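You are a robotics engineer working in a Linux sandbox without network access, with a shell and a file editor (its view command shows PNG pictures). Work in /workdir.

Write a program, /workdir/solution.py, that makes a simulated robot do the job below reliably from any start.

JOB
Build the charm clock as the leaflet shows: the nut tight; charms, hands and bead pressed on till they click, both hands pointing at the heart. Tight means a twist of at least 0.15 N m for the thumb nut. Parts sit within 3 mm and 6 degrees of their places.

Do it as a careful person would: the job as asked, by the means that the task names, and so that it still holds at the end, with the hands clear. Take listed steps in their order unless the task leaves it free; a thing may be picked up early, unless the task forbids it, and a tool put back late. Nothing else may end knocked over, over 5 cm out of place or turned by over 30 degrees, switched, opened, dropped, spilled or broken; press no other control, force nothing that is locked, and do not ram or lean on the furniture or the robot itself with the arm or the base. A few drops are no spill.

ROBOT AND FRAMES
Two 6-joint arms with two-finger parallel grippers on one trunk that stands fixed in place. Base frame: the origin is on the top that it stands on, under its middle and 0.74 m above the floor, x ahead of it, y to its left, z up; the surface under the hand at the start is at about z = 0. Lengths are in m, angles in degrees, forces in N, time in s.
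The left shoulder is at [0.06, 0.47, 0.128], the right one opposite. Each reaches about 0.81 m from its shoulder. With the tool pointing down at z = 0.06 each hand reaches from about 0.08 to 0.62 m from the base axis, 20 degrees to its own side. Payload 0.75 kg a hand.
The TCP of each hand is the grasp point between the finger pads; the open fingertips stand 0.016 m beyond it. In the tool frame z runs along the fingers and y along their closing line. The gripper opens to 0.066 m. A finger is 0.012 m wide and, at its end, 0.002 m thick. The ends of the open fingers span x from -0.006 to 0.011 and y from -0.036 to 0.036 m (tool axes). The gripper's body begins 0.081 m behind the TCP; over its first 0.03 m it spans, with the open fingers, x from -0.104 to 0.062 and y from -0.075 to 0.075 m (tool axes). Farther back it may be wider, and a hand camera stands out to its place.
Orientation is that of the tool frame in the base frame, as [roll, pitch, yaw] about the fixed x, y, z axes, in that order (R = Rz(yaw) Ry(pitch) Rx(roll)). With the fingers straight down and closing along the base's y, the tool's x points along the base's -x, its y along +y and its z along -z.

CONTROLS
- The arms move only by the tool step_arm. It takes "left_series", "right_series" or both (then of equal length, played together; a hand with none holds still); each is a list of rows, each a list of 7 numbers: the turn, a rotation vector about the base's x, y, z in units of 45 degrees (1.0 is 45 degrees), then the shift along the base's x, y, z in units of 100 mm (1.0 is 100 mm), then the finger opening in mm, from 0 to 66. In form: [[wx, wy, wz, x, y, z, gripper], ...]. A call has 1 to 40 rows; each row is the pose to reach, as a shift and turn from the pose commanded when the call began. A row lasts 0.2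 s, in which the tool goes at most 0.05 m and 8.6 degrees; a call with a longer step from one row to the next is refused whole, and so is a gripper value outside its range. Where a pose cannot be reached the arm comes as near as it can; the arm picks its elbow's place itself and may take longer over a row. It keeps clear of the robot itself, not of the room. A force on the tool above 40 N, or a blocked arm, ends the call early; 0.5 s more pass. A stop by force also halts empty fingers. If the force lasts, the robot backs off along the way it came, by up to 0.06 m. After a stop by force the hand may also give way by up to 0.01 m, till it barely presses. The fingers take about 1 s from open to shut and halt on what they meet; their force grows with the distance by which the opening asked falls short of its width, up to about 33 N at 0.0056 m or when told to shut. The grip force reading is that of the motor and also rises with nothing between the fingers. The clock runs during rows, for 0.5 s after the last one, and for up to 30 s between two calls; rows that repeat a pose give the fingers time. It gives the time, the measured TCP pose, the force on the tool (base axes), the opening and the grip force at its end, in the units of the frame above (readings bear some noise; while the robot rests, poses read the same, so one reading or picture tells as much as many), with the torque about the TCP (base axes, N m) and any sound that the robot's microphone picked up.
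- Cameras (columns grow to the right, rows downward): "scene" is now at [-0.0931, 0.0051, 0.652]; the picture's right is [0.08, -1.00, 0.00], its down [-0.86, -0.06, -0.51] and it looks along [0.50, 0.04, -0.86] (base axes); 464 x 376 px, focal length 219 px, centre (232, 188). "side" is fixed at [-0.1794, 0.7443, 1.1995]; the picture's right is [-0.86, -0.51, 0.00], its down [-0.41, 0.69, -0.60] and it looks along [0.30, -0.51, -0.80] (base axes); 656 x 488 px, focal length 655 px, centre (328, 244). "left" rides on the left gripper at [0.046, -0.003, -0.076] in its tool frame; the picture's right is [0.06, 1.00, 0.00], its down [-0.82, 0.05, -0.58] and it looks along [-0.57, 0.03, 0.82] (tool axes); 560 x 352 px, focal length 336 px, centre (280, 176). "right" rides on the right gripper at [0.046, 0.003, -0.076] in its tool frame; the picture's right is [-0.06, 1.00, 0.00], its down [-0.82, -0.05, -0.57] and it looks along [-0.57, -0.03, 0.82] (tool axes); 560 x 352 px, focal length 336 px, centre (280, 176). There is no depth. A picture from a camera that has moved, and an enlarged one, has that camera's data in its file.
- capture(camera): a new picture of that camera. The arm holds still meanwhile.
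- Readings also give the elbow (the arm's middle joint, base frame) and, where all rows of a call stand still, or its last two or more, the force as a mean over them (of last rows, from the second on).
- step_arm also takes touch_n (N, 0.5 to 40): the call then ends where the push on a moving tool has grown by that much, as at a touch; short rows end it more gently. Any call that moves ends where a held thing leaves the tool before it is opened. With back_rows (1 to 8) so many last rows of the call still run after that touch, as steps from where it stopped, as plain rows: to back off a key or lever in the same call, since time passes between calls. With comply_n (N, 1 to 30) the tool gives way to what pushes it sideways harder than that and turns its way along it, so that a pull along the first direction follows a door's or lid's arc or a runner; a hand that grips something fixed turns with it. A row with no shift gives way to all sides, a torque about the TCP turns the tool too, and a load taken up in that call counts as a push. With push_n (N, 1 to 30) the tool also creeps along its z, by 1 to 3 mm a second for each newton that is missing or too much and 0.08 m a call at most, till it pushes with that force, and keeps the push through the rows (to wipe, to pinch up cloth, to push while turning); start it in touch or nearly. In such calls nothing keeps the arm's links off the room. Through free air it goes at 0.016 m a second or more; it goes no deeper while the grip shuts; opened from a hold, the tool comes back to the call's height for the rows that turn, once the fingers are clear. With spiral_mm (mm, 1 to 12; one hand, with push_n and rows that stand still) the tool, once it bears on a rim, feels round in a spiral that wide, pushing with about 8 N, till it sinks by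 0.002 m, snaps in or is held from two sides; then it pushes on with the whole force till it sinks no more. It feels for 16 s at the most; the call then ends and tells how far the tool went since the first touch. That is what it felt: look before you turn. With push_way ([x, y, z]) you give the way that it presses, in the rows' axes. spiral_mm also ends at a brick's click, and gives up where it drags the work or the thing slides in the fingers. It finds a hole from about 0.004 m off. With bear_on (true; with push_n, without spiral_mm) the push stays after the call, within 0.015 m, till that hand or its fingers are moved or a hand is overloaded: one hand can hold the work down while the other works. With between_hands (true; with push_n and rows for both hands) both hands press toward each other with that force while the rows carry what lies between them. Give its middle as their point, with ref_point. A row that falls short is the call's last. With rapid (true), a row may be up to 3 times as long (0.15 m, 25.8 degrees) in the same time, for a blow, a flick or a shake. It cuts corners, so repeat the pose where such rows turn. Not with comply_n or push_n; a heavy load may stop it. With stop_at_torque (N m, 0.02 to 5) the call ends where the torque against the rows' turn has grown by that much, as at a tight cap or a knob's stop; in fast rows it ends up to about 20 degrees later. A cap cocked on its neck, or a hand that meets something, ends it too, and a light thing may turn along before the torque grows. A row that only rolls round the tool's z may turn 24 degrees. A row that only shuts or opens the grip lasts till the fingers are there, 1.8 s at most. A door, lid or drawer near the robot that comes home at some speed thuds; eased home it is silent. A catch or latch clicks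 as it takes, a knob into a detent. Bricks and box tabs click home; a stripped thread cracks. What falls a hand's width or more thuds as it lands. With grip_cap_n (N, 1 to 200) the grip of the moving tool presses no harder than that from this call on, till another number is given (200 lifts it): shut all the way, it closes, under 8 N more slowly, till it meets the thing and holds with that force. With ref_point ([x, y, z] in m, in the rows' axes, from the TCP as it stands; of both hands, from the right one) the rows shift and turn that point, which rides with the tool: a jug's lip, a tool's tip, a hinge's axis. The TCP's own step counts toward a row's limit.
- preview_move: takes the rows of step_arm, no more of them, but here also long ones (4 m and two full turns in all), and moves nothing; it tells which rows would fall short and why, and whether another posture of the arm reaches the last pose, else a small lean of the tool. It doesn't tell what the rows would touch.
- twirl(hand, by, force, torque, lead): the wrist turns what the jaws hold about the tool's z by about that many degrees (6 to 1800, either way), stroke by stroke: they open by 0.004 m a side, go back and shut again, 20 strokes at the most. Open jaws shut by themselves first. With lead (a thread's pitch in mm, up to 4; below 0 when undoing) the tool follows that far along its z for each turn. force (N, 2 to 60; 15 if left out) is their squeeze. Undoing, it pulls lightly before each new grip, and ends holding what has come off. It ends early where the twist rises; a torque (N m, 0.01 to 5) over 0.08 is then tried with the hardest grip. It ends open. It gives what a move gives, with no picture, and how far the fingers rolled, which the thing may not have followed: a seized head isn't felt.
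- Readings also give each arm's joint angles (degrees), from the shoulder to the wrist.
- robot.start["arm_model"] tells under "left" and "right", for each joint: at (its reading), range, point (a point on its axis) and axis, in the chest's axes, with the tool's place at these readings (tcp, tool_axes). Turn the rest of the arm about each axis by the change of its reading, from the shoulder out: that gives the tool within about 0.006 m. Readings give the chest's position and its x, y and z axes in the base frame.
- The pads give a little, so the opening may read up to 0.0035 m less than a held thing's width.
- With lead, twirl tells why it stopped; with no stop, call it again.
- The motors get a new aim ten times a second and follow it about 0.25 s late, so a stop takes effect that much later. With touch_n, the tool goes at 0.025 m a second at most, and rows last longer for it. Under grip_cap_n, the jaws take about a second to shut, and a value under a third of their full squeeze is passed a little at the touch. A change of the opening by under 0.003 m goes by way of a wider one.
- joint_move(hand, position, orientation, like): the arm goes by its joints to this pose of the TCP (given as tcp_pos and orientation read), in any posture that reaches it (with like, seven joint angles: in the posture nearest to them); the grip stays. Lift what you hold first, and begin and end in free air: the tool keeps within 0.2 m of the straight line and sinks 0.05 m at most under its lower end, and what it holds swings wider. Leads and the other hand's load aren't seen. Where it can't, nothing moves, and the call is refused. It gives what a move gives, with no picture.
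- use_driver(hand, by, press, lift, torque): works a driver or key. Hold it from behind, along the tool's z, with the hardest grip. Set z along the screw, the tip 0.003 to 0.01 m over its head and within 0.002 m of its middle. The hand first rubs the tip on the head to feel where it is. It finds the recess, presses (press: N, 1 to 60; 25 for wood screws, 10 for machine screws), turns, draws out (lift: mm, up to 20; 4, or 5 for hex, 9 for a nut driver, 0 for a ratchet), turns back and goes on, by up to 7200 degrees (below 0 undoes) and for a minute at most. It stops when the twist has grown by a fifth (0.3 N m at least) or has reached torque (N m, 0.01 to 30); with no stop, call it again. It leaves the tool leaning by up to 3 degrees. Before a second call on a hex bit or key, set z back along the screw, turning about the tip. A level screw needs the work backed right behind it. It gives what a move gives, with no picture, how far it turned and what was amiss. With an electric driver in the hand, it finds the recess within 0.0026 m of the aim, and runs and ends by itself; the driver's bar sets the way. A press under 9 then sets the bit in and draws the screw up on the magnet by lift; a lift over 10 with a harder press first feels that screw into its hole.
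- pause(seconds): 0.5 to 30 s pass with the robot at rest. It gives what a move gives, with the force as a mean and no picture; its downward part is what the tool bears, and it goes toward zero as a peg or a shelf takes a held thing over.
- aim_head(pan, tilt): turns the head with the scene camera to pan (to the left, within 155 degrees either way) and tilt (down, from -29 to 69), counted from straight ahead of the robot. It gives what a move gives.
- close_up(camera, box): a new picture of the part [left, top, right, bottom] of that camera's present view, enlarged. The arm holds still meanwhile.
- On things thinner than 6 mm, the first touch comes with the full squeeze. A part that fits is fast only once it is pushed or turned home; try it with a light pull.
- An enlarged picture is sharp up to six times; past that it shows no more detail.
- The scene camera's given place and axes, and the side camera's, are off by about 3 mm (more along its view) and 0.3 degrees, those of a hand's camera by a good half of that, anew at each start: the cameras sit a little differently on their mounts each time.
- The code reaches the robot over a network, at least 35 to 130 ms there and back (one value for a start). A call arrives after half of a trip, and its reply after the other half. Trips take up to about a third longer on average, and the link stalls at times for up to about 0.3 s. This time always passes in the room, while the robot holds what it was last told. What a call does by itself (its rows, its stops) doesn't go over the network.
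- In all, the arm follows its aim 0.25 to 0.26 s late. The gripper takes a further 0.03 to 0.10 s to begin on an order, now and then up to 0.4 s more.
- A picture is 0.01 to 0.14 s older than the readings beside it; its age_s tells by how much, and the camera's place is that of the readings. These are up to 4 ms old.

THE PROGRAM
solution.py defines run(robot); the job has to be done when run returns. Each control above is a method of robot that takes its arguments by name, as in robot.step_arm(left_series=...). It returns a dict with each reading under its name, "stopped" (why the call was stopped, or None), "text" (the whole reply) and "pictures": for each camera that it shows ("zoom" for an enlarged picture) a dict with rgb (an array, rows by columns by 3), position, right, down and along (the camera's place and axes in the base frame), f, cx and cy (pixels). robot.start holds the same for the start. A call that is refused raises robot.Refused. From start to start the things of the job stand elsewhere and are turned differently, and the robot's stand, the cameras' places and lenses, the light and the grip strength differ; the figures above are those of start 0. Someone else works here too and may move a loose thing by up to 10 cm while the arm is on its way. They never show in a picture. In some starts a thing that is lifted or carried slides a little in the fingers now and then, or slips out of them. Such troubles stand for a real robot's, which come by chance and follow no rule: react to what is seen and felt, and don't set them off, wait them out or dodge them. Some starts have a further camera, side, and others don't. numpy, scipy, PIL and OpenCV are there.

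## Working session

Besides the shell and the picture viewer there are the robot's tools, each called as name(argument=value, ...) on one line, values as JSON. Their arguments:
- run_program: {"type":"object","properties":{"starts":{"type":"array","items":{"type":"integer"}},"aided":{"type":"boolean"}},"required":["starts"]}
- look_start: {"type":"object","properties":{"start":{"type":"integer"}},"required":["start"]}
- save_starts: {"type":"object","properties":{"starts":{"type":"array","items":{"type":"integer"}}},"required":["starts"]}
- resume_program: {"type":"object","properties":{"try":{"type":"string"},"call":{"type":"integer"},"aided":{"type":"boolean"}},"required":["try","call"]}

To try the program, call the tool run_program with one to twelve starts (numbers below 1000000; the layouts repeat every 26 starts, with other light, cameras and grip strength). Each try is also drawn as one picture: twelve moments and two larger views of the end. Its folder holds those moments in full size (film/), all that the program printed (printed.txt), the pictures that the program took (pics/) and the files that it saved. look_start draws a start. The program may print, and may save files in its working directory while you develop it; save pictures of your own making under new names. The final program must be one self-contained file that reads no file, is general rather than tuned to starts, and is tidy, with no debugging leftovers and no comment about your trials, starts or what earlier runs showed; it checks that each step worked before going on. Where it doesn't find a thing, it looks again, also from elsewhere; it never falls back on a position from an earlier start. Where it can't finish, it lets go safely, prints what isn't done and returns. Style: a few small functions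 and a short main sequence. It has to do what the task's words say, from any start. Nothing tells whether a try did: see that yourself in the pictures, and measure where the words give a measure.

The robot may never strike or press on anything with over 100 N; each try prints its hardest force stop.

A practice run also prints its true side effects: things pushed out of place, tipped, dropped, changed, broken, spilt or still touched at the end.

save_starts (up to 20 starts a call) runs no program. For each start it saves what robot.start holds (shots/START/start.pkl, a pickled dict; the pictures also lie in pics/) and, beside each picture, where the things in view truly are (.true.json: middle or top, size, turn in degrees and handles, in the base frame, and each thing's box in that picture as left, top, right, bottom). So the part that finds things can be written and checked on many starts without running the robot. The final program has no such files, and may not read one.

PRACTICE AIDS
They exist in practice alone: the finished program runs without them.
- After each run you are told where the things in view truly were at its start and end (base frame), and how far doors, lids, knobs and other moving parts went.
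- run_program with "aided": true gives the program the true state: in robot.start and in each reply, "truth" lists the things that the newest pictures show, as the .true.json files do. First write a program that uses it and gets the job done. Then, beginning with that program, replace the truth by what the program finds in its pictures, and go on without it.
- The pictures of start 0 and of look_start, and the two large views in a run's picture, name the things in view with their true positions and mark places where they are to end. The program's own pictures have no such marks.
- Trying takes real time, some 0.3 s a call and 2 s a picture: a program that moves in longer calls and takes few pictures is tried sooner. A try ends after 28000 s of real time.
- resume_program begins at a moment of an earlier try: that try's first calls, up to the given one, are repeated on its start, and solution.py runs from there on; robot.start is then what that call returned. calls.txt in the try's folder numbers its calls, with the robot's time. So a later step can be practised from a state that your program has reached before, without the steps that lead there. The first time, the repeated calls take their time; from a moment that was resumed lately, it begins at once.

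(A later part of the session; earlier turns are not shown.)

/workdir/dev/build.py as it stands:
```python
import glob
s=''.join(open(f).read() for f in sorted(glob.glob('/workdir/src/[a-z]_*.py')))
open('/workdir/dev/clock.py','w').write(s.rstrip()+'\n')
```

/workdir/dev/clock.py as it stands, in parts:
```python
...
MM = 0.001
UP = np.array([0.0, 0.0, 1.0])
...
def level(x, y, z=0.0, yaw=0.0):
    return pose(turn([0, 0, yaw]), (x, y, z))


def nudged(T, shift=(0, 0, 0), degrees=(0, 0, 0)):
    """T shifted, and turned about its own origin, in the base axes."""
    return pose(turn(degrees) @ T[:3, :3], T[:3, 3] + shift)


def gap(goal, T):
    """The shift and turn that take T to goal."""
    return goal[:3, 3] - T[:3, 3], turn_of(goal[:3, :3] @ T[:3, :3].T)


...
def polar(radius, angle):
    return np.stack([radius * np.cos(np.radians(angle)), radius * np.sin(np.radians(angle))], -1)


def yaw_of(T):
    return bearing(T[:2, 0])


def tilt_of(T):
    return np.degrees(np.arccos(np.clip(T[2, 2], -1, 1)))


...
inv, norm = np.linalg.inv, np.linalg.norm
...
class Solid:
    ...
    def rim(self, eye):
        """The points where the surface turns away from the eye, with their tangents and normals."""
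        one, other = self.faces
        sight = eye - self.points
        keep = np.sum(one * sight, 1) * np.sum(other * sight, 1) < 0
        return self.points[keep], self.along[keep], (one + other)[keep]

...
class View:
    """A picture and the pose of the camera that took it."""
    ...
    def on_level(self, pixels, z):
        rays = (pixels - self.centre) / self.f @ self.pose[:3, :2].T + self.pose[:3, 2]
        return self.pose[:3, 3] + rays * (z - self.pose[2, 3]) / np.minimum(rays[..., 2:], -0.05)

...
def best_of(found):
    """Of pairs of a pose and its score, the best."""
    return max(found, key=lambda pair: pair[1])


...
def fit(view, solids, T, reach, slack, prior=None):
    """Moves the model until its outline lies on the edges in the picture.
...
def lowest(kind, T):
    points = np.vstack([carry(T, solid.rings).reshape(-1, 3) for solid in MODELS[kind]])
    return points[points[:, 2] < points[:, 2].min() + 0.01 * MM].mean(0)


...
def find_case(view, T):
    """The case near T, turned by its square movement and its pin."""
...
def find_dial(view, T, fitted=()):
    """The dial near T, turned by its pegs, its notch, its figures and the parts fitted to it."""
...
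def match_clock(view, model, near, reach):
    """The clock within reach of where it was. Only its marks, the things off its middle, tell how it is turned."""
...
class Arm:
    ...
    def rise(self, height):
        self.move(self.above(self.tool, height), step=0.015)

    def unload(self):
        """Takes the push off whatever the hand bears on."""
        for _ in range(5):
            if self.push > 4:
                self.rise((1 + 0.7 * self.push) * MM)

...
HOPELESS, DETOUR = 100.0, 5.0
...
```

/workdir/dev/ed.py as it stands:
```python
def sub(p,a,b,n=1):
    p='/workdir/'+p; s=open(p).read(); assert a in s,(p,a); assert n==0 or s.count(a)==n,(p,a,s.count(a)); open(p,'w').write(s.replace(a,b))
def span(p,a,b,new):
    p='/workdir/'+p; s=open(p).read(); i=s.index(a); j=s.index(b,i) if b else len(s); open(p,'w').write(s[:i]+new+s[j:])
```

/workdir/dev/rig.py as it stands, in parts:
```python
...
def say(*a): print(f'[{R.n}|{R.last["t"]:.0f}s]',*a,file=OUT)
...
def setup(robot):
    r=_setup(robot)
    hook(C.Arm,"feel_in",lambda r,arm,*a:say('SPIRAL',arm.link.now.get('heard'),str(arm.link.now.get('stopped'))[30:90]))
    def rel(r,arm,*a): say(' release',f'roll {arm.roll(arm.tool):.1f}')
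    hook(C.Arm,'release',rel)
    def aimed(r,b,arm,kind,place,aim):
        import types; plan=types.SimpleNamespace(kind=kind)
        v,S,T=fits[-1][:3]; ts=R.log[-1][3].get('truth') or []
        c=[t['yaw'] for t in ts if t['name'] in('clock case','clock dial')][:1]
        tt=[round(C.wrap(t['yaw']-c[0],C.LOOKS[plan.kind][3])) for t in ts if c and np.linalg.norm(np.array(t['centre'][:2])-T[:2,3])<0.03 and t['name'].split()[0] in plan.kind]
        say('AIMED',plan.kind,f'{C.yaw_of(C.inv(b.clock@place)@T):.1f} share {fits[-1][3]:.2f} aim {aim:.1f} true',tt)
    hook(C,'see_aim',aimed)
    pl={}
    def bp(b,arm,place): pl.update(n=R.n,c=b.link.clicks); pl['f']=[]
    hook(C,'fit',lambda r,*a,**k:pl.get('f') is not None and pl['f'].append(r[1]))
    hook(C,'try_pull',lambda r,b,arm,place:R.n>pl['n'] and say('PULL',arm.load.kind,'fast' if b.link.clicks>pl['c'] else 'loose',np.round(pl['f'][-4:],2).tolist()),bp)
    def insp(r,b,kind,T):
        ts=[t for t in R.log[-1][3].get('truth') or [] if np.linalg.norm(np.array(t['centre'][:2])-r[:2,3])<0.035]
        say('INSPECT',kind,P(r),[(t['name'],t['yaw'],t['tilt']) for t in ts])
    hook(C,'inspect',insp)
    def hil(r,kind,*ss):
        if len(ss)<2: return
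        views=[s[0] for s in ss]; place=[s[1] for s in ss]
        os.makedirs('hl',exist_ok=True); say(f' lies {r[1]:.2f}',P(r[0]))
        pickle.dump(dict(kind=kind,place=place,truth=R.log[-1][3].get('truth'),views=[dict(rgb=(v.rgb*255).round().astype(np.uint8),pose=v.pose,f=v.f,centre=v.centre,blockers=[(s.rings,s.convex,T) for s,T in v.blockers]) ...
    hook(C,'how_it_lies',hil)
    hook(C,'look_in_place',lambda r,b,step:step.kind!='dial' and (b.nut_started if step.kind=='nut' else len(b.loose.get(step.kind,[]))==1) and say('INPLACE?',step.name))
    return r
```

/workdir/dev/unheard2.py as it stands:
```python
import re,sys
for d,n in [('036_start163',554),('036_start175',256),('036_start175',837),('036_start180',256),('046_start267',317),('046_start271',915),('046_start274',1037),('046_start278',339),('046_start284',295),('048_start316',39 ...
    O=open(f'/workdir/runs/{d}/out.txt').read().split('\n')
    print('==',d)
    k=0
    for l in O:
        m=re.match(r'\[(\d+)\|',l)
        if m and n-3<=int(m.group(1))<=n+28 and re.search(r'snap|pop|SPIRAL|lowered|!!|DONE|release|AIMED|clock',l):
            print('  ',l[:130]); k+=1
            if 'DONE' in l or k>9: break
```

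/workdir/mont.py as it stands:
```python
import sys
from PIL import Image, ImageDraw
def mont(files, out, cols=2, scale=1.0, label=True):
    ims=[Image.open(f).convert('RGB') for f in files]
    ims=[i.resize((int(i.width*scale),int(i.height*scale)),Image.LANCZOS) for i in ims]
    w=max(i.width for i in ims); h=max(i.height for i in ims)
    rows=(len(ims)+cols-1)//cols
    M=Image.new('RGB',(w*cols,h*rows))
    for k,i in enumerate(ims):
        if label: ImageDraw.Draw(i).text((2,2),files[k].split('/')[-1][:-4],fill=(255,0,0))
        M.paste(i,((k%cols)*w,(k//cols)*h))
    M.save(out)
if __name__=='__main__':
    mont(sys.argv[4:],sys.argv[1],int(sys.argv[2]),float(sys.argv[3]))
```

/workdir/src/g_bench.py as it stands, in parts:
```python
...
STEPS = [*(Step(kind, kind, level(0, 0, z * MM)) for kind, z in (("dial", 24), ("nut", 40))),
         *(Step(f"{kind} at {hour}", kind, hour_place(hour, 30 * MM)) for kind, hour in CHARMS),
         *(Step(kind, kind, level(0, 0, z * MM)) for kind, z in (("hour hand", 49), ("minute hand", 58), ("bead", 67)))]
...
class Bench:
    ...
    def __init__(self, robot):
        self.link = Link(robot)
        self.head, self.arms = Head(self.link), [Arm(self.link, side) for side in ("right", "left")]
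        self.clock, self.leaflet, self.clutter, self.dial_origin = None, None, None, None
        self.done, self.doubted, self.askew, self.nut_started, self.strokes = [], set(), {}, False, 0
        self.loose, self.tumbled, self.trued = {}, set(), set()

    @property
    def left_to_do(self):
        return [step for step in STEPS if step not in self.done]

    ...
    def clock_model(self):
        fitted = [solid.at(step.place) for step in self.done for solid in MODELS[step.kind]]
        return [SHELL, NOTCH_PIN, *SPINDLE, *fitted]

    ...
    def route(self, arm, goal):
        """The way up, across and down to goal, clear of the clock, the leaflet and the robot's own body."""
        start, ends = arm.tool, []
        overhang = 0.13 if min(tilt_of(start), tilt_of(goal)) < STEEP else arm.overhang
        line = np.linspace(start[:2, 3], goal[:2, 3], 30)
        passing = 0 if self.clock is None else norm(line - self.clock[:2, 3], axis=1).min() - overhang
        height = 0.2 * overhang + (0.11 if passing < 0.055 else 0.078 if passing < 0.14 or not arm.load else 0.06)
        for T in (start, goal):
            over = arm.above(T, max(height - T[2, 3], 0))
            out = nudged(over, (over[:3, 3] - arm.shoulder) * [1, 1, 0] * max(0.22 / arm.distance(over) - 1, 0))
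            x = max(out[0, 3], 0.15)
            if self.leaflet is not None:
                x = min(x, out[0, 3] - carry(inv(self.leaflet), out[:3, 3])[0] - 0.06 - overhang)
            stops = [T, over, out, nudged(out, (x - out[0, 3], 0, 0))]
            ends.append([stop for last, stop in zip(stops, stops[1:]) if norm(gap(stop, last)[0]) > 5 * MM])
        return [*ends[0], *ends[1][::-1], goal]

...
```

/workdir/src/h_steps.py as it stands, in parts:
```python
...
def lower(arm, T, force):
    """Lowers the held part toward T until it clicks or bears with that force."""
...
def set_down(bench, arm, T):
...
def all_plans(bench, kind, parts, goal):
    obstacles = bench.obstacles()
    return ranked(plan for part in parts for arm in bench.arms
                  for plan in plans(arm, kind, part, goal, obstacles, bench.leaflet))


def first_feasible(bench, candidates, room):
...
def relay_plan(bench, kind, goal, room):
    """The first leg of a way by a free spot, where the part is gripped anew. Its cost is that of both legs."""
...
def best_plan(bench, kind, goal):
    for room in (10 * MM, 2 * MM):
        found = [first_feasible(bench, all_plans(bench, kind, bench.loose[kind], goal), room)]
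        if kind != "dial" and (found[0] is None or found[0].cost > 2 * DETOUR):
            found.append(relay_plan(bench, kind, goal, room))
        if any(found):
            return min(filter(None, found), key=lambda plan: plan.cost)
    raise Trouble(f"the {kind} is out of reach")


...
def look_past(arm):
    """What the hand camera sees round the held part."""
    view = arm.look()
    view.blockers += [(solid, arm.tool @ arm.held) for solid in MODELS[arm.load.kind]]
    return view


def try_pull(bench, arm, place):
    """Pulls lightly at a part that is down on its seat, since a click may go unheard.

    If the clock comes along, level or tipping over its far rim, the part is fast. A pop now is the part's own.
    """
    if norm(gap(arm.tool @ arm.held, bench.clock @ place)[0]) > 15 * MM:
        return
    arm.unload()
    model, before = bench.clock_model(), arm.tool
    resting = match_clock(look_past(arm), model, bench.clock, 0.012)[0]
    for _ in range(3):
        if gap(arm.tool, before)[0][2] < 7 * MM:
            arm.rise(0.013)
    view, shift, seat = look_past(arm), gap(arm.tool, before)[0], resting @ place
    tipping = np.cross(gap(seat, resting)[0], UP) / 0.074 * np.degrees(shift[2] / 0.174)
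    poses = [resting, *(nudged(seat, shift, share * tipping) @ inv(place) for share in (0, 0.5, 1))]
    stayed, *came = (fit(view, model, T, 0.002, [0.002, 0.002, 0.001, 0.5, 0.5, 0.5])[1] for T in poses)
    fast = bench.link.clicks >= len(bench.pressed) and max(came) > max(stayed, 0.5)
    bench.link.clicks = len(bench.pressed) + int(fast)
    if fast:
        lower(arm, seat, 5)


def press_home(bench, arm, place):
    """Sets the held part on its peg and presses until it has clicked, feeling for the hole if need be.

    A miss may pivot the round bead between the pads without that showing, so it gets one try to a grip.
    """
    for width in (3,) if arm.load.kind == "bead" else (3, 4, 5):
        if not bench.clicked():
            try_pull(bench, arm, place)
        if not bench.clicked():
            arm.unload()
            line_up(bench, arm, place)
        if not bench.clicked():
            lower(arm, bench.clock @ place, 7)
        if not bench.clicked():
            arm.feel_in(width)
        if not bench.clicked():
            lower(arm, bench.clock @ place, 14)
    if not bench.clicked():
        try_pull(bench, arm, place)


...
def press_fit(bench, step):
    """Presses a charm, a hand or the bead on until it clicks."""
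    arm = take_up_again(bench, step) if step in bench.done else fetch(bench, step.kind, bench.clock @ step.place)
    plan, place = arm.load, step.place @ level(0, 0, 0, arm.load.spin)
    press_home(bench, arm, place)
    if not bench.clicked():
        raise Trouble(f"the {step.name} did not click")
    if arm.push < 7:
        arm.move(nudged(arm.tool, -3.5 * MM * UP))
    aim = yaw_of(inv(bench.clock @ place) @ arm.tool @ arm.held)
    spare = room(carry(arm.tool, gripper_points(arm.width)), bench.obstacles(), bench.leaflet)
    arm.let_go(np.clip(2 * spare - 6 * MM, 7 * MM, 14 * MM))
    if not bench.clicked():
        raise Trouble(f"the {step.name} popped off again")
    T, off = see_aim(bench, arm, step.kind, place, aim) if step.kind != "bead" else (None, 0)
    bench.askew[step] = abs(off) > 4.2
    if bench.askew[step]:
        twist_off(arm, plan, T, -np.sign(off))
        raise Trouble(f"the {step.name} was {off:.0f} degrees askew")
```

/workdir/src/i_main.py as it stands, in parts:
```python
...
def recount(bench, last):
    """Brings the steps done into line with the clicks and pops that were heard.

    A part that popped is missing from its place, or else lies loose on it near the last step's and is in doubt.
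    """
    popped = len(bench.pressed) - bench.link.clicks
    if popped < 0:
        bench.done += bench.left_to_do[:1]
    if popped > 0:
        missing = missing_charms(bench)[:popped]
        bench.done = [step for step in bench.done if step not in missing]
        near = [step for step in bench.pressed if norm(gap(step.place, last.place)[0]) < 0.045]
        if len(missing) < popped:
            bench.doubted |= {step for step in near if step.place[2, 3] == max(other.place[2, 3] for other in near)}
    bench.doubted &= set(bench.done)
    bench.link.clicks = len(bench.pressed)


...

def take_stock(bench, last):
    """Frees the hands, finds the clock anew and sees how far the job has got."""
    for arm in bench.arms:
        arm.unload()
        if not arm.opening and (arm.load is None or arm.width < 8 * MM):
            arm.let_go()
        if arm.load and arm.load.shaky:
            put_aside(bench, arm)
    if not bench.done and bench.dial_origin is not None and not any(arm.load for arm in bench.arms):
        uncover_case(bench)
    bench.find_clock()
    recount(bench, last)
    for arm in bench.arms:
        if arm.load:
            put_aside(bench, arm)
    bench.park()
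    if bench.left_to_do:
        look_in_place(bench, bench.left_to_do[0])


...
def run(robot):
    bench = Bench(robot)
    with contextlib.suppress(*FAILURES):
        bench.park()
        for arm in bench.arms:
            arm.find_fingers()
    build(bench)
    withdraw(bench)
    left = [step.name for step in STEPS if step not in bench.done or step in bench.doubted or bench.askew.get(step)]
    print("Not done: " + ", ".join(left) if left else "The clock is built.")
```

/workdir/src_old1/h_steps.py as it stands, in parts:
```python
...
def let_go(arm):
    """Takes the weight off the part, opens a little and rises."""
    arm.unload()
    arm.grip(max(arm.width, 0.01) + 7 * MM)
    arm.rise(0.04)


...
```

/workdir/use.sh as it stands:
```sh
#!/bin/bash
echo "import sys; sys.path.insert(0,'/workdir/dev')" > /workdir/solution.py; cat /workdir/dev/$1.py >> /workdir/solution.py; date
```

```bash
cd /workdir && python3 dev/unheard2.py | sed 's/  */ /g' | cut -c1-125 | head -70
```

```text
== 036_start163
 [554|600s] lowered to [ 0.1 -0.1 0.1] [ 1.4 0.4 -0.5] F12
 [555|606s] SPIRAL None it sank and bears again, or is held from two sides; the comm
 [557|607s] clock [269.1 116.4 1.8] y-156.0 t0.0 d [-0.1 -0.1 -0.1] lean [0.3 1.2 0.0] share 0.92
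 [565|615s] lowered to [0.0 0.6 0.6] [ 0.5 0.0 -0.2] F14
 [566|623s] SPIRAL None it sank and bears again, or is held from two sides; the comm
 [568|625s] clock [269.1 115.8 1.9] y-155.4 t0.0 d [ 0.0 -1.0 -0.3] lean [0.4 1.2 0.0] share 0.93
 [576|632s] l cmd[ 0.1 0.6 -3.5]0° got[ 0.3 0.3 -0.9] z47.6 F[-0.2 1.4 10.8] Tz-0.02 w26.5 snap
 [576|632s] lowered to [-0.1 0.7 0.4] [ 0.4 -0.2 -0.4] F11
 [578|635s] EVENT pop None
 [578|635s] l cmd[0.0 0.0 0.0]0° got[0.1 0.0 0.2] z47.8 F[-0.7 -0.3 0.2] Tz0.00 w33.6 pop
== 036_start175
 [256|274s] lowered to [ 0.3 0.9 -0.1] [-0.7 0.3 -0.2] F10
 [257|280s] SPIRAL None it sank and bears again, or is held from two sides; the com
 [259|282s] clock [269.5 12.7 3.3] y-3.9 t0.0 d [ 0.0 -2.0 0.9] lean [ 0.5 -2.9 0.0] share 1.00
 [271|291s] lowered to [-0.9 -1.3 -5.8] [-2.0 1.0 -0.3] F14
 [272|297s] SPIRAL None it sank and bears again, or is held from two sides; the com
 [274|298s] clock [269.3 11.3 2.7] y-4.0 t0.0 d [ 0.4 -1.7 0.7] lean [ 0.4 -2.8 0.0] share 1.00
 [282|305s] r cmd[ 0.1 0.4 -3.5]0° got[-0.3 0.1 -1.6] z48.0 F[-0.7 -0.6 4.1] Tz0.02 w24.1 snap
 [282|305s] lowered to [ 0.5 0.6 -0.0] [-0.3 0.2 -0.7] F4
 [283|307s] EVENT pop None
 [283|307s] r cmd[0.0 0.0 0.0]0° got[0.2 0.2 0.1] z48.1 F[ 0.1 -0.8 0.0] Tz-0.02 w31.2 pop
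== 036_start175
 [837|732s] lowered to [-0.0 0.2 -0.3] [ 0.6 0.0 -0.2] F9
 [838|748s] SPIRAL None 
 [841|751s] clock [254.8 18.2 2.9] y-5.0 t0.0 d [-2.5 5.8 0.1] lean [0.9 0.6 0.0] share 0.97
 [845|754s] !! see_held the hour hand has turned between the fingers
 [845|754s] !! press_fit the hour hand has turned between the fingers
 [848|760s] find_clock [255.1 20.0 0.0] y-4.4 t0.0 leaflet [ 455.0 -130.0 0.0] y0.0 t0.0
 [864|775s] lowered to [ 0.4 0.1 -1.7] [ 0.6 -0.1 0.3] F5
 [865|777s] release roll -11.7
== 036_start180
 [256|293s] lowered to [ 0.1 -0.5 -0.7] [ 0.8 0.2 -0.4] F12
 [257|300s] SPIRAL None it sank and bears again, or is held from two sides; the comm
 [259|301s] clock [301.9 80.4 0.7] y178.4 t0.0 d [-0.7 1.9 0.5] lean [-0.6 0.4 0.0] share 1.00
 [267|309s] l cmd[-0.2 0.3 -3.5]0° got[-0.2 0.2 -3.2] z47.4 F[-0.4 0.6 2.6] Tz0.01 w24.2 snap
 [267|309s] lowered to [-0.2 0.4 -1.0] [ 0.3 0.0 -0.1] F3
 [268|311s] EVENT pop None
 [268|311s] l cmd[0.0 0.0 0.0]0° got[ 0.5 1.1 -0.2] z47.2 F[-0.7 0.4 1.5] Tz-0.01 w31.2 pop
 [268|311s] release roll 48.0
 [269|312s] DONE star at 3
== 046_start267
 [317|358s] lowered to [-0.4 -0.4 0.5] [-0.6 0.2 -0.5] F10
 [318|364s] SPIRAL None it sank and bears again, or is held from two sides; the com
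 [320|366s] clock [266.7 115.4 2.0] y-157.4 t0.0 d [-0.5 -0.7 0.6] lean [-1.9 0.6 0.0] share 1.00
 [330|374s] r cmd[-0.3 -0.1 -3.5]0° got[ 0.2 0.4 -2.1] z48.9 F[-0.4 0.4 2.8] Tz0.01 w24.5 snap
 [330|374s] lowered to [-0.7 -0.6 0.2] [-0.8 -0.3 -1.0] F3
 [333|377s] EVENT pop None
 [333|377s] r cmd[0.0 0.0 0.0]0° got[ 2.9 -1.9 -0.1] z48.4 F[ 0.5 -2.0 3.8] Tz0.05 w31.3 pop
 [333|377s] release roll -9.2
 [334|378s] !! press_fit the star at 9 popped off again
 [337|382s] find_clock [266.5 110.8 0.0] y-154.4 t0.0 leaflet [575.0 -90.0 0.0] y-2.0 t0.0
== 046_start271
 [915|1018s] lowered to [-0.7 -0.3 1.4] [1.2 0.5 0.2] F9
 [916|1020s] SPIRAL None it sank and bears again, or is held from two sides; the comm
 [919|1022s] clock [327.0 -15.5 2.9] y-3.9 t0.0 d [-0.3 0.7 -0.3] lean [1.8 2.2 0.0] share 1.00
 [930|1031s] lowered to [-0.4 -0.6 1.0] [1.9 1.0 0.8] F9
 [931|1034s] SPIRAL None it sank and bears again, or is held from two sides; the comm
 [933|1036s] clock [327.0 -15.4 3.1] y-3.6 t0.0 d [-0.4 0.4 0.0] lean [1.6 2.3 0.0] share 1.00
 [942|1043s] l cmd[ 0.0 0.0 -3.5]0° got[ 0.0 0.0 -0.1] z49.5 F[-3.7 4.1 12.6] Tz0.01 w26.5 snap
 [942|1043s] lowered to [-0.3 -0.5 1.3] [0.7 0.6 0.3] F13
== 046_start274
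 [1037|1202s] lowered to [-0.3 -0.6 -1.0] [-1.4 0.6 0.1] F9
 [1038|1219s] SPIRAL None 
 [1041|1221s] clock [253.6 4.1 -1.9] y-4.1 t0.0 d [0.2 3.4 0.8] lean [ 1.4 -0.9 0.0] share 0.97
 [1053|1230s] lowered to [-0.4 -0.9 -1.4] [0.1 0.1 0.5] F12
 [1054|1247s] SPIRAL None 
 [1055|1248s] !! press_fit the bead did not click
 [1058|1254s] find_clock [242.1 9.9 0.0] y-1.5 t0.0 leaflet [475.0 -80.0 0.0] y0.0 t0.0
== 046_start278
```

```bash
cd /workdir && ls runs/060_start1027/pics | grep png | sort -n | sed 's/.png//' | head -60 | tr '\n' ' ' | sed 's/_right/R/g; s/_left/L/g; s/_zoom/z/g; s/_scene/S/g'; cat dev/ed.py; python3 mont.py m.png 6 0.5 $(ls runs/060_start1027/pics/*.png | sort -V | sed -n '8,37p')
```

```text
000L 000R 000S 000_side 003R 004L 007S 008S 009z 010z 011S 012z 017L 019S 020z 021S 022z 023z 024S 025z 071L 075L 078L 082z 086z 092z 093z 096z 097z 102z 106S 107z 125z 126S 127z 132L 135L 138L 143z 146z 147z 148z 153z 156z 163z 169S 170z 171z 172S 173z 174z 175z 176z 177z 178z 179z 180z 194L 197L 200L def sub(p,a,b,n=1):
    p='/workdir/'+p; s=open(p).read(); assert a in s,(p,a); assert n==0 or s.count(a)==n,(p,a,s.count(a)); open(p,'w').write(s.replace(a,b))
def span(p,a,b,new):
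    p='/workdir/'+p; s=open(p).read(); i=s.index(a); j=s.index(b,i) if b else len(s); open(p,'w').write(s[:i]+new+s[j:])
```

View /workdir/m.png

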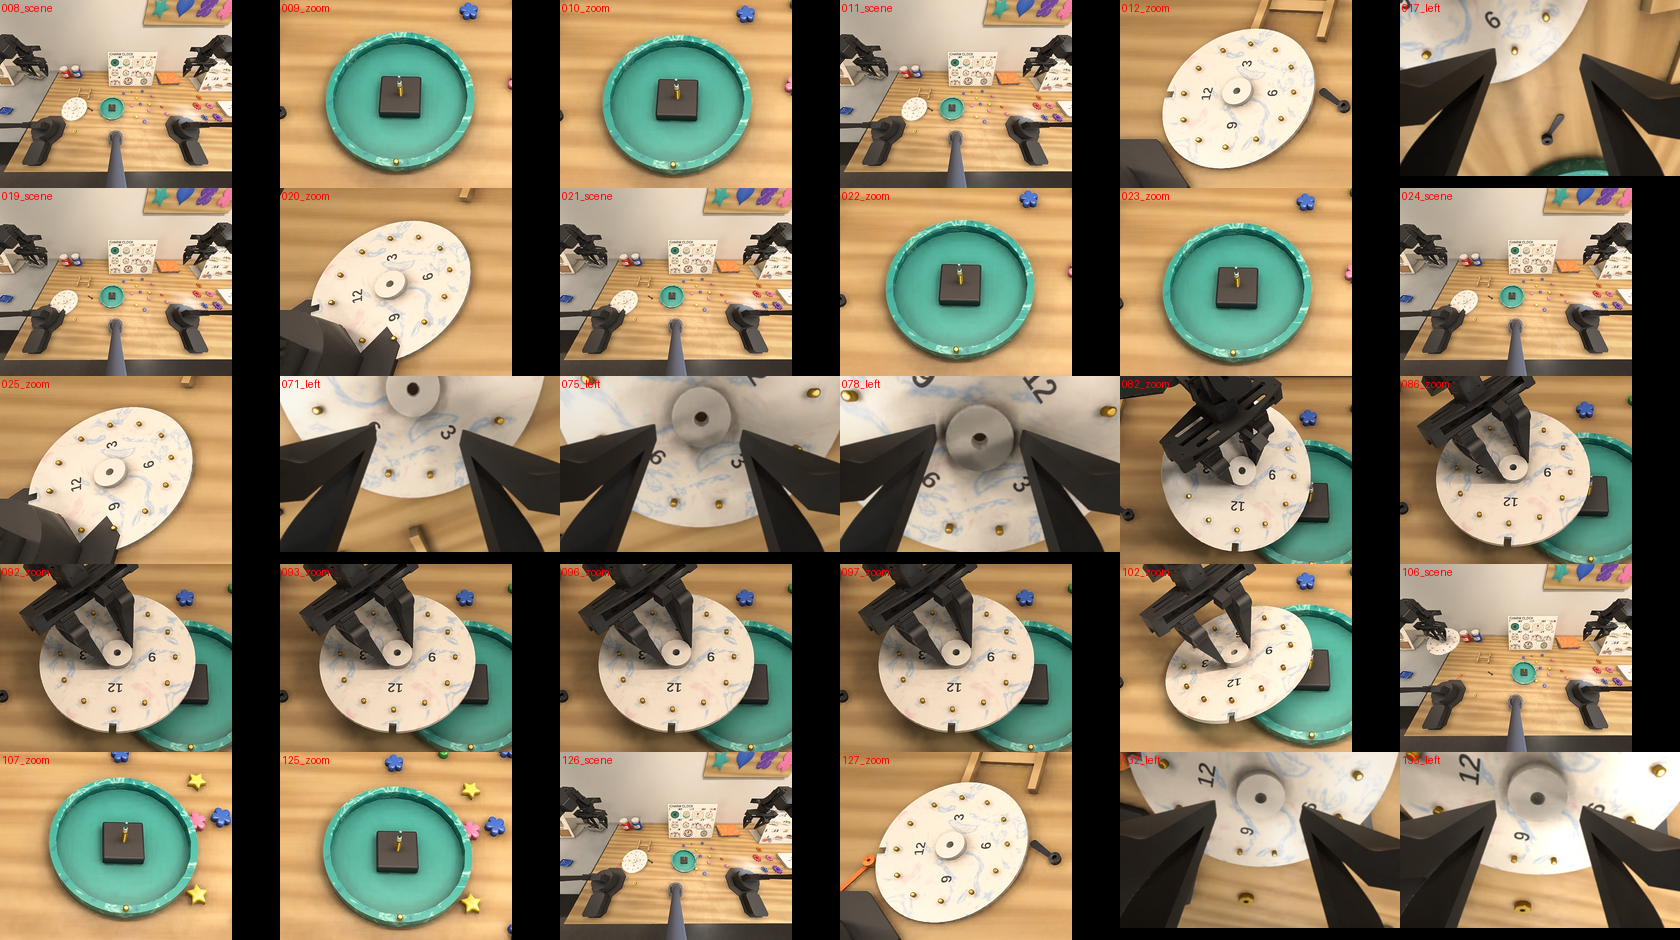

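```bash
cd /workdir && cat > /tmp/d.py <<'EOF'
import sys,json,cv2,numpy as np
sys.path.insert(0,'/workdir/dev')
from clock import *
np.set_printoptions(precision=1,suppress=True)
def load(f):
    d=json.load(open(f[:-4]+'.json')); d['rgb']=cv2.imread(f)[...,::-1].copy()
    return View({k:(np.array(v) if isinstance(v,list) else v) for k,v in d.items()})
D='/workdir/runs/060_start1027/pics/'
for n,T0 in (('025_zoom',None),('082_zoom',level(0.228,0.03,0.095)),('086_zoom',level(0.228,0.03,0.08)),('092_zoom',level(0.228,0.03,0.08))):
    v=load(D+n+'.png')
    if T0 is None: T0=level(*v.on_level((v.size-1)/2,0.012)[:2],0.004)
    T,s=best_of(find_dial(v,nudged(T0,degrees=l)) for l in [(0,0,0),*((*polar(r,a),0) for a in range(0,360,45) for r in (12,24))])
    print(n,T[:3,3]*1000,'tilt',round(tilt_of(T),1),T[:3,2]*100,'yaw',round(yaw_of(T)),round(s,2),'lowest',lowest('dial',T)*1000)
for n in ('023_zoom','107_zoom'):
    v=load(D+n+'.png'); T,s=find_case(v,level(*v.on_level((v.size-1)/2,0.012)[:2],0)); print(n,T[:3,3]*1000,round(yaw_of(T)),s)
for n in ('071_left','078_left'): print(n,json.load(open(D+n+'.json')))
EOF
python3 /tmp/d.py; cat src/f_planning.py; grep -n "OVERHANG =" src/*.py; sed -n 60,80p runs/060_start1027/calls.txt | tr '\n' ';'
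```

```text
025_zoom [176.8 404.8   7.4] tilt 3.7 [-3.2 -5.6 99.8] yaw 110 0.78 lowest [128.1 317.6   0.9]
082_zoom [228.6  35.9  91.4] tilt 28.7 [-34.9 -33.   87.7] yaw 63 0.62 lowest [163.2 -22.6  43.5]
086_zoom [226.4  37.9  73.3] tilt 0.9 [  1.3  -0.8 100. ] yaw -2 0.81 lowest [310.8 -15.5  71.8]
092_zoom [225.3  32.   82.7] tilt 0.3 [ -0.3   0.4 100. ] yaw -2 0.8 lowest [175.7 118.1  82.2]
023_zoom [226.3  33.1   0.9] 178 0.8636363636363636
107_zoom [222.3 -63.6   0.4] 179 0.8803827751196173
071_left {'position': [0.1734, 0.3951, 0.1549], 'right': [0.3634, 0.928, 0.0819], 'down': [0.8416, -0.3648, 0.3984], 'along': [0.3996, -0.0759, -0.9135], 'f': 335.7, 'cx': 280.0, 'cy': 176.0, 'age_s': 0.131}
078_left {'position': [0.1554, 0.406, 0.1172], 'right': [0.3657, 0.9299, 0.0388], 'down': [0.8606, -0.3538, 0.3664], 'along': [0.3545, -0.1006, -0.9296], 'f': 335.7, 'cx': 280.0, 'cy': 176.0, 'age_s': 0.113}
# ---------------------------------------------------------------- choosing a grip

# For each kind: the headings at which the fingers hold it well, and the outline (mm) that they close on.
ANY, ACROSS_TIPS = range(0, 360, 15), range(0, 360, 36)
ALONG_BLADE = (0, 20, -20, 40, -40, 180, 160, -160, 140, -140)
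GRIPS = {"dial": (ANY, disc(18)), "nut": (ANY, disc(11.5)), "bead": (ANY, disc(8)),
         "heart": ((0, 43, 90, 137, 180, 223, 270, 317), HEART), "star": (ACROSS_TIPS, STAR),
         "blue flower": (ACROSS_TIPS, FLOWER), "pink flower": (ACROSS_TIPS, FLOWER),
         "hour hand": (ALONG_BLADE, disc(8)), "minute hand": (ALONG_BLADE, disc(8))}
TILTS = (0, 10, 20, 28, -12, -22, -32)
STEEP = 143.5  # A tool whose z is turned further than this from upward keeps its body clear of the table.
OVERHANG = {"dial": 0.11, "hour hand": 0.05, "minute hand": 0.07}
HOPELESS, DETOUR = 100.0, 5.0


def sides(kind, heading):
    """Where the fingers meet the part, along their closing line."""
    reach = GRIPS[kind][1] @ polar(MM, heading + 90)
    return reach.min(), reach.max()


def grip_on(kind, heading, tilt):
    """The tool's pose in the part's frame: the pads across its axis, the fingertips 3 mm above its foot."""
    R = pointing(heading, tilt)
    height = (6 if kind == "dial" else 0) + 3 + 5 * abs(R[2, 0]) - 3 * R[2, 2]
    pads = R[:, 1] * np.mean(sides(kind, heading)) + height * MM * UP
    return pose(R, pads - R @ [2 if kind == "nut" else 3, 0, 12.6] * MM)


def tumbled_grip(kind, pitch, edge, heading, tilt):
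    """The same for a part pitched over that edge: the pads on its widest place, on the axis of its pitch."""
    R = turn([0, 0, edge]) @ turn([0, -pitch, 0]) @ pointing(heading, tilt)
    widest = 4.5 if kind == "star" else 2.5 if "flower" in kind else 0
    height = LOOKS[kind][2] - 5.5 - abs(tilt) / 15 if pitch > 90 else 10 if "hand" in kind else 5
    pads = np.r_[polar(-widest * MM, edge) + polar(np.mean(sides(kind, edge)), edge + 90), height * MM]
    return pose(R, pads - R @ PADS[:3, 3])


def gripper_points(opening):
    """Points on the fingers, the camera and the underside of the gripper's body, in the tool frame."""
    wedges = np.array([finger.rings for finger in fingers(opening)])
    wedges = np.concatenate([wedges, (wedges + np.roll(wedges, 1, 2)) / 2], 2)
    share = np.linspace(0, 1, 13)[:, None, None, None] ** 1.5
    grids = [np.meshgrid(np.linspace(-0.104, 0.062, 12), np.linspace(-0.075, 0.075, 11), -0.081),
             np.meshgrid([0.05, 0.064], np.linspace(-0.025, 0.025, 6), -0.064)]
    return np.vstack([(wedges[:, 0] * share + wedges[:, 1] * (1 - share)).reshape(-1, 3),
                      *(np.stack(grid, -1).reshape(-1, 3) for grid in grids)])


def posts(kind, T):
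    """Upright cylinders (x, y, radius, top) that enclose a part."""
    _, radius, height, _ = LOOKS[kind]
    found = [[*T[:2, 3], (15 if radius in range(11, 15) and kind != "nut" else radius) * MM, T[2, 3] + height * MM]]
    if "hand" in kind:
        found += [[*carry(T, [x, 0, 0])[:2], 6 * MM, T[2, 3] + 2.5 * MM]
                  for x in np.arange(0.014, MODELS[kind][0].rings[..., 0].max(), 0.008)]
    return found


def apart_from(obstacles, T):
    """The posts without those that a part at T stands for or sits on."""
    own = (norm(obstacles[:, :2] - T[:2, 3], axis=1) < 6 * MM) & (obstacles[:, 3] > T[2, 3] + MM)
    return obstacles[~own]


def room(points, obstacles, leaflet):
    """The least distance from the points to the posts and to the leaflet."""
    beside = norm(points[:, None, :2] - obstacles[:, :2], axis=-1) - obstacles[:, 2]
    least = np.maximum(beside, points[:, None, 2] - obstacles[:, 3]).min()
    if leaflet is not None:
        x, y, z = carry(inv(leaflet), points).T
        least = min(least, np.maximum((z * LEAN - x) * 0.87, np.abs(y) - 0.215).min() - 0.008)
    return least


def strain(arm, T):
    """How near a pose takes the arm to the ends of its reach and of its wrist's range."""
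    wrist = arm.leaned(T, -1)[:3, 2] * -0.2 + T[:3, 3] - arm.shoulder
    span = norm(wrist + 0.025 * UP)
    if span > 0.604 or norm(wrist[:2]) < 0.06:
        return HOPELESS + 100 * span
    along = wrist / norm(wrist)
    across = UP - along * along[2]
    forearm = wrist / 2 - across / norm(across) * np.sqrt(0.305 ** 2 - wrist @ wrist / 4)
    bend = np.degrees(np.arccos(forearm @ T[:3, 2] / norm(forearm)))
    hinge = np.cross(forearm, T[:3, 2])
    roll = max(abs(bearing([hinge @ T[:3, 1], hinge @ T[:3, 0]])), abs(arm.roll(T)))
    if bend > 120 or roll > 166:
        return HOPELESS
    return sum(max(0, excess) ** 2 for excess in ((span - 0.55) / 0.018, (roll - 130) / 25, (bend - 105) / 10))


def awkwardness(arm, T, points, obstacles, leaflet):
    cost = strain(arm, T)
    if cost >= HOPELESS:
        return cost
    spare = room(carry(T, points), obstacles, leaflet)
    cost += 3 * sum(norm(shift[:2]) < 0.03 and norm(turned) < 15 for shift, turned in (gap(T, M) for M in arm.mishaps))
    return cost + (max(0, 9 * MM - spare) / (3 * MM)) ** 2 + (spare < 0) * 20 + (spare < -4 * MM) * HOPELESS


@dataclass
class Plan:
    cost: float
    arm: Arm
    kind: str
    part: np.ndarray
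    goal: np.ndarray
    grip: np.ndarray
    spin: float
    shaky: bool = False

    @property
    def width(self):
        return np.ptp(sides(self.kind, heading_of(self.grip)))


def ranked(candidates):
    return sorted((plan for plan in candidates if plan.cost < HOPELESS), key=lambda plan: plan.cost)


def plans(arm, kind, part, goal, obstacles, leaflet):
    """The ways of taking the part to its goal with that arm; spin is a turn of the part that doesn't show."""
    headings, width = GRIPS[kind][0], np.ptp(sides(kind, GRIPS[kind][0][0]))
    spins = np.arange(0, 360, LOOKS[kind][3] or 15)
    wide, narrow = gripper_points(width + 14 * MM), gripper_points(width + 5 * MM)
    at_part, at_goal = apart_from(obstacles, part), apart_from(obstacles, goal)
    for tilt in TILTS:
        putting = functools.cache(lambda h: awkwardness(arm, goal @ grip_on(kind, h, tilt), narrow, at_goal, leaflet))
        for heading in headings:
            grip = grip_on(kind, heading, tilt)
            taking = awkwardness(arm, part @ grip, wide, at_part, leaflet)
            if taking < HOPELESS:
                for spin in spins:
                    turning = abs(arm.roll(goal @ level(0, 0, 0, spin) @ grip) - arm.roll(part @ grip)) / 300
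                    cost = taking + putting((heading + spin) % 360) + turning + (tilt / (14 if tilt > 0 else 10)) ** 2
                    yield Plan(cost, arm, kind, part, goal, grip, spin)


src/f_planning.py:12:OVERHANG = {"dial": 0.11, "hour hand": 0.05, "minute hand": 0.07}
60 24.9 s preview_move;61 25.1 s preview_move;62 25.2 s preview_move;63 25.3 s preview_move;64 25.4 s preview_move;65 25.5 s preview_move;66 25.6 s preview_move;67 28.4 s step_arm;68 28.6 s capture;69 29.6 s step_arm;70 30.5 s step_arm;71 30.6 s capture;72 31.7 s step_arm;73 32.5 s step_arm;74 32.6 s capture;75 33.7 s step_arm;76 38.7 s step_arm;77 38.8 s close_up;78 40.3 s step_arm;79 41.1 s step_arm;80 42.0 s step_arm;
```

```bash
cd /workdir && cp -r src src_bak060 && cat > /tmp/e.py <<'EOF'
import sys; sys.path.insert(0,'/workdir/dev')
from ed import *
sub('src/g_bench.py','''        height = 0.2 * overhang + (0.11 if passing < 0.055 else 0.078 if passing < 0.14 or not arm.load else 0.06)
''','''        droop = max(0.2 * overhang, arm.overhang - 0.05)
        height = droop + (0.11 if passing < 0.055 else 0.078 if passing < 0.14 or not arm.load else 0.06)
''')
span('src/h_steps.py','def try_pull','def press_home','''def try_pull(bench, arm, place):
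    """Pulls lightly at a part that is down on its seat, since a click may go unheard. Tells whether it is fast.

    It is, if the clock comes along, level or tipping over its far rim. A click or a pop now is the part's own.
    """
    if norm(gap(arm.tool @ arm.held, bench.clock @ place)[0]) > 15 * MM:
        return False
    model, clicks = bench.clock_model(), bench.link.clicks
    arm.unload()
    resting, before = match_clock(look_past(arm), model, bench.clock, 0.012)[0], arm.tool
    for _ in range(3):
        if gap(arm.tool, before)[0][2] < 7 * MM:
            arm.rise(0.013)
    view, shift, seat = look_past(arm), gap(arm.tool, before)[0], resting @ place
    tipping = np.cross(gap(seat, resting)[0], UP) / 0.074 * np.degrees(shift[2] / 0.174)
    poses = [resting, *(nudged(seat, shift, share * tipping) @ inv(place) for share in (0, 0.5, 1))]
    stayed, *came = (fit(view, model, T, 0.002, [0.002, 0.002, 0.001, 0.5, 0.5, 0.5])[1] for T in poses)
    fast = max(came) > max(stayed, 0.5) if bench.link.clicks == clicks else bench.link.clicks > clicks
    bench.link.clicks = clicks + int(fast)
    if fast:
        lower(arm, seat, 5)
    return fast


''')
sub('src/h_steps.py','''    bench.askew[step] = abs(off) > 4.2
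    if bench.askew[step]:
''','''    bench.askew[step] = bench.askew[step] + 1 if abs(off) > 4.2 else 0
    if 0 < bench.askew[step] <= 3:
''')
sub('src/h_steps.py','''    """Presses a charm, a hand or the bead on until it clicks."""''','''    """Presses a charm, a hand or the bead on until it clicks. Three times at most it is taken off for sitting askew."""''')
sub('src/g_bench.py','''        self.done, self.doubted, self.askew, self.nut_started, self.strokes = [], set(), {}, False, 0
        self.loose, self.tumbled, self.trued = {}, set(), set()
''','''        self.done, self.doubted, self.askew = [], set(), collections.Counter()
        self.nut_started, self.strokes = False, 0
        self.loose, self.tumbled, self.trued = {}, set(), set()
''')
sub('src/i_main.py','''    if popped < 0:
        bench.done += bench.left_to_do[:1]
''','''    if popped < 0:
        bench.doubted.update(bench.left_to_do[:1])
        bench.done += bench.left_to_do[:1]
''')
sub('src/i_main.py','''def take_stock(bench, last):
    """Frees the hands, finds the clock anew and sees how far the job has got."""
    for arm in bench.arms:
        arm.unload()
        if not arm.opening and (arm.load is None or arm.width < 8 * MM):
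            arm.let_go()
''','''def free_fingers(bench, arm, step):
    """Opens shut fingers unless they hold a loose part. One that proves fast on the clock is done, but in doubt."""
    if arm.load and arm.width > 8 * MM and step in STEPS[2:] and try_pull(bench, arm, step.place):
        arm.let_go()
        bench.done.append(step)
        bench.doubted.add(step)
    arm.unload()
    if not arm.opening and (arm.load is None or arm.width < 8 * MM):
        arm.let_go()


def take_stock(bench, last):
    """Frees the hands, finds the clock anew and sees how far the job has got."""
    for arm in bench.arms:
        free_fingers(bench, arm, last)
''')
sub('src/i_main.py','bench.askew.get(step)]','bench.askew[step]]')
EOF
python3 /tmp/e.py && python3 dev/build.py && python3 dev/lint.py
```

```text
0 long lines []
triple blanks 0
```

```bash
cd /workdir && cat > /tmp/e.py <<'EOF'
import sys; sys.path.insert(0,'/workdir/dev')
from ed import *
sub('src/h_steps.py','''        found = [first_feasible(bench, all_plans(bench, kind, bench.loose[kind], goal), room)]
        if kind != "dial" and (found[0] is None or found[0].cost > 2 * DETOUR):
            found.append(relay_plan(bench, kind, goal, room))
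        if any(found):
            return min(filter(None, found), key=lambda plan: plan.cost)
''','''        direct = first_feasible(bench, all_plans(bench, kind, bench.loose[kind], goal), room)
        awkward = direct is None or direct.cost > 2 * DETOUR and norm(gap(direct.part, goal)[0]) > 0.01
        relay = relay_plan(bench, kind, goal, room) if awkward and kind != "dial" else None
        if direct or relay:
            return min(filter(None, (direct, relay)), key=lambda plan: plan.cost)
''')
sub('src/i_main.py','''            if arm.load:
                set_down(bench, arm, arm.load.part)
''','''            if arm.load:
                free_fingers(bench, arm, bench.left_to_do[0])
            if arm.load:
                set_down(bench, arm, arm.load.part)
''')
EOF
python3 /tmp/e.py && python3 dev/build.py && python3 dev/lint.py; grep -l ARITHMETIC runs/0[45]*/out.txt
cat > dev/t17.py <<'EOF'
from rig import *
import os
@guarded
def run(robot):
    if int(os.getcwd().split('start')[-1]) in (1027,1030,1032):
        return C.run(robot)
    C.STEPS[:]=[C.STEPS[i] for i in (0,1,2,3,6,14,15,16)]
    rng=np.random.default_rng(int(abs(robot.start['left_tcp_pos'][0])*1e4))
    off={'heart':6,'star':rng.choice([6,10]),'blue flower':rng.choice([6,10]),'hour hand':7,'minute hand':0}
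    f=C.press_home
    def g(bench,arm,place):
        o=off.pop(arm.load.kind,0)*rng.choice([-1,1]); say('ASKEW',arm.load.kind,o)
        return f(bench,arm,place@C.level(0,0,0,o))
    C.press_home=g
    tw=C.twist_off; once=set()
    def t(arm,plan,T,w):
        say('TWIST',plan.kind); tw(arm,plan,T,w); say('TWISTED',bool(arm.load))
        if arm.load and plan.kind not in once and rng.random()<0.7:
            c=arm.link.clicks; C.lower(arm,T,10); say('RESNAP',arm.link.clicks-c)
            if rng.random()<0.5: arm.link.clicks=c
        once.add(plan.kind)
    C.twist_off=t
    C.run(robot)
EOF
sed -i "s/'fast' if b.link.clicks>pl\['c'\] else 'loose'/'fast' if r else 'loose'/" dev/rig.py; ./use.sh t17
```

```text
0 long lines []
triple blanks 0
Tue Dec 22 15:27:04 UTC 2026
```

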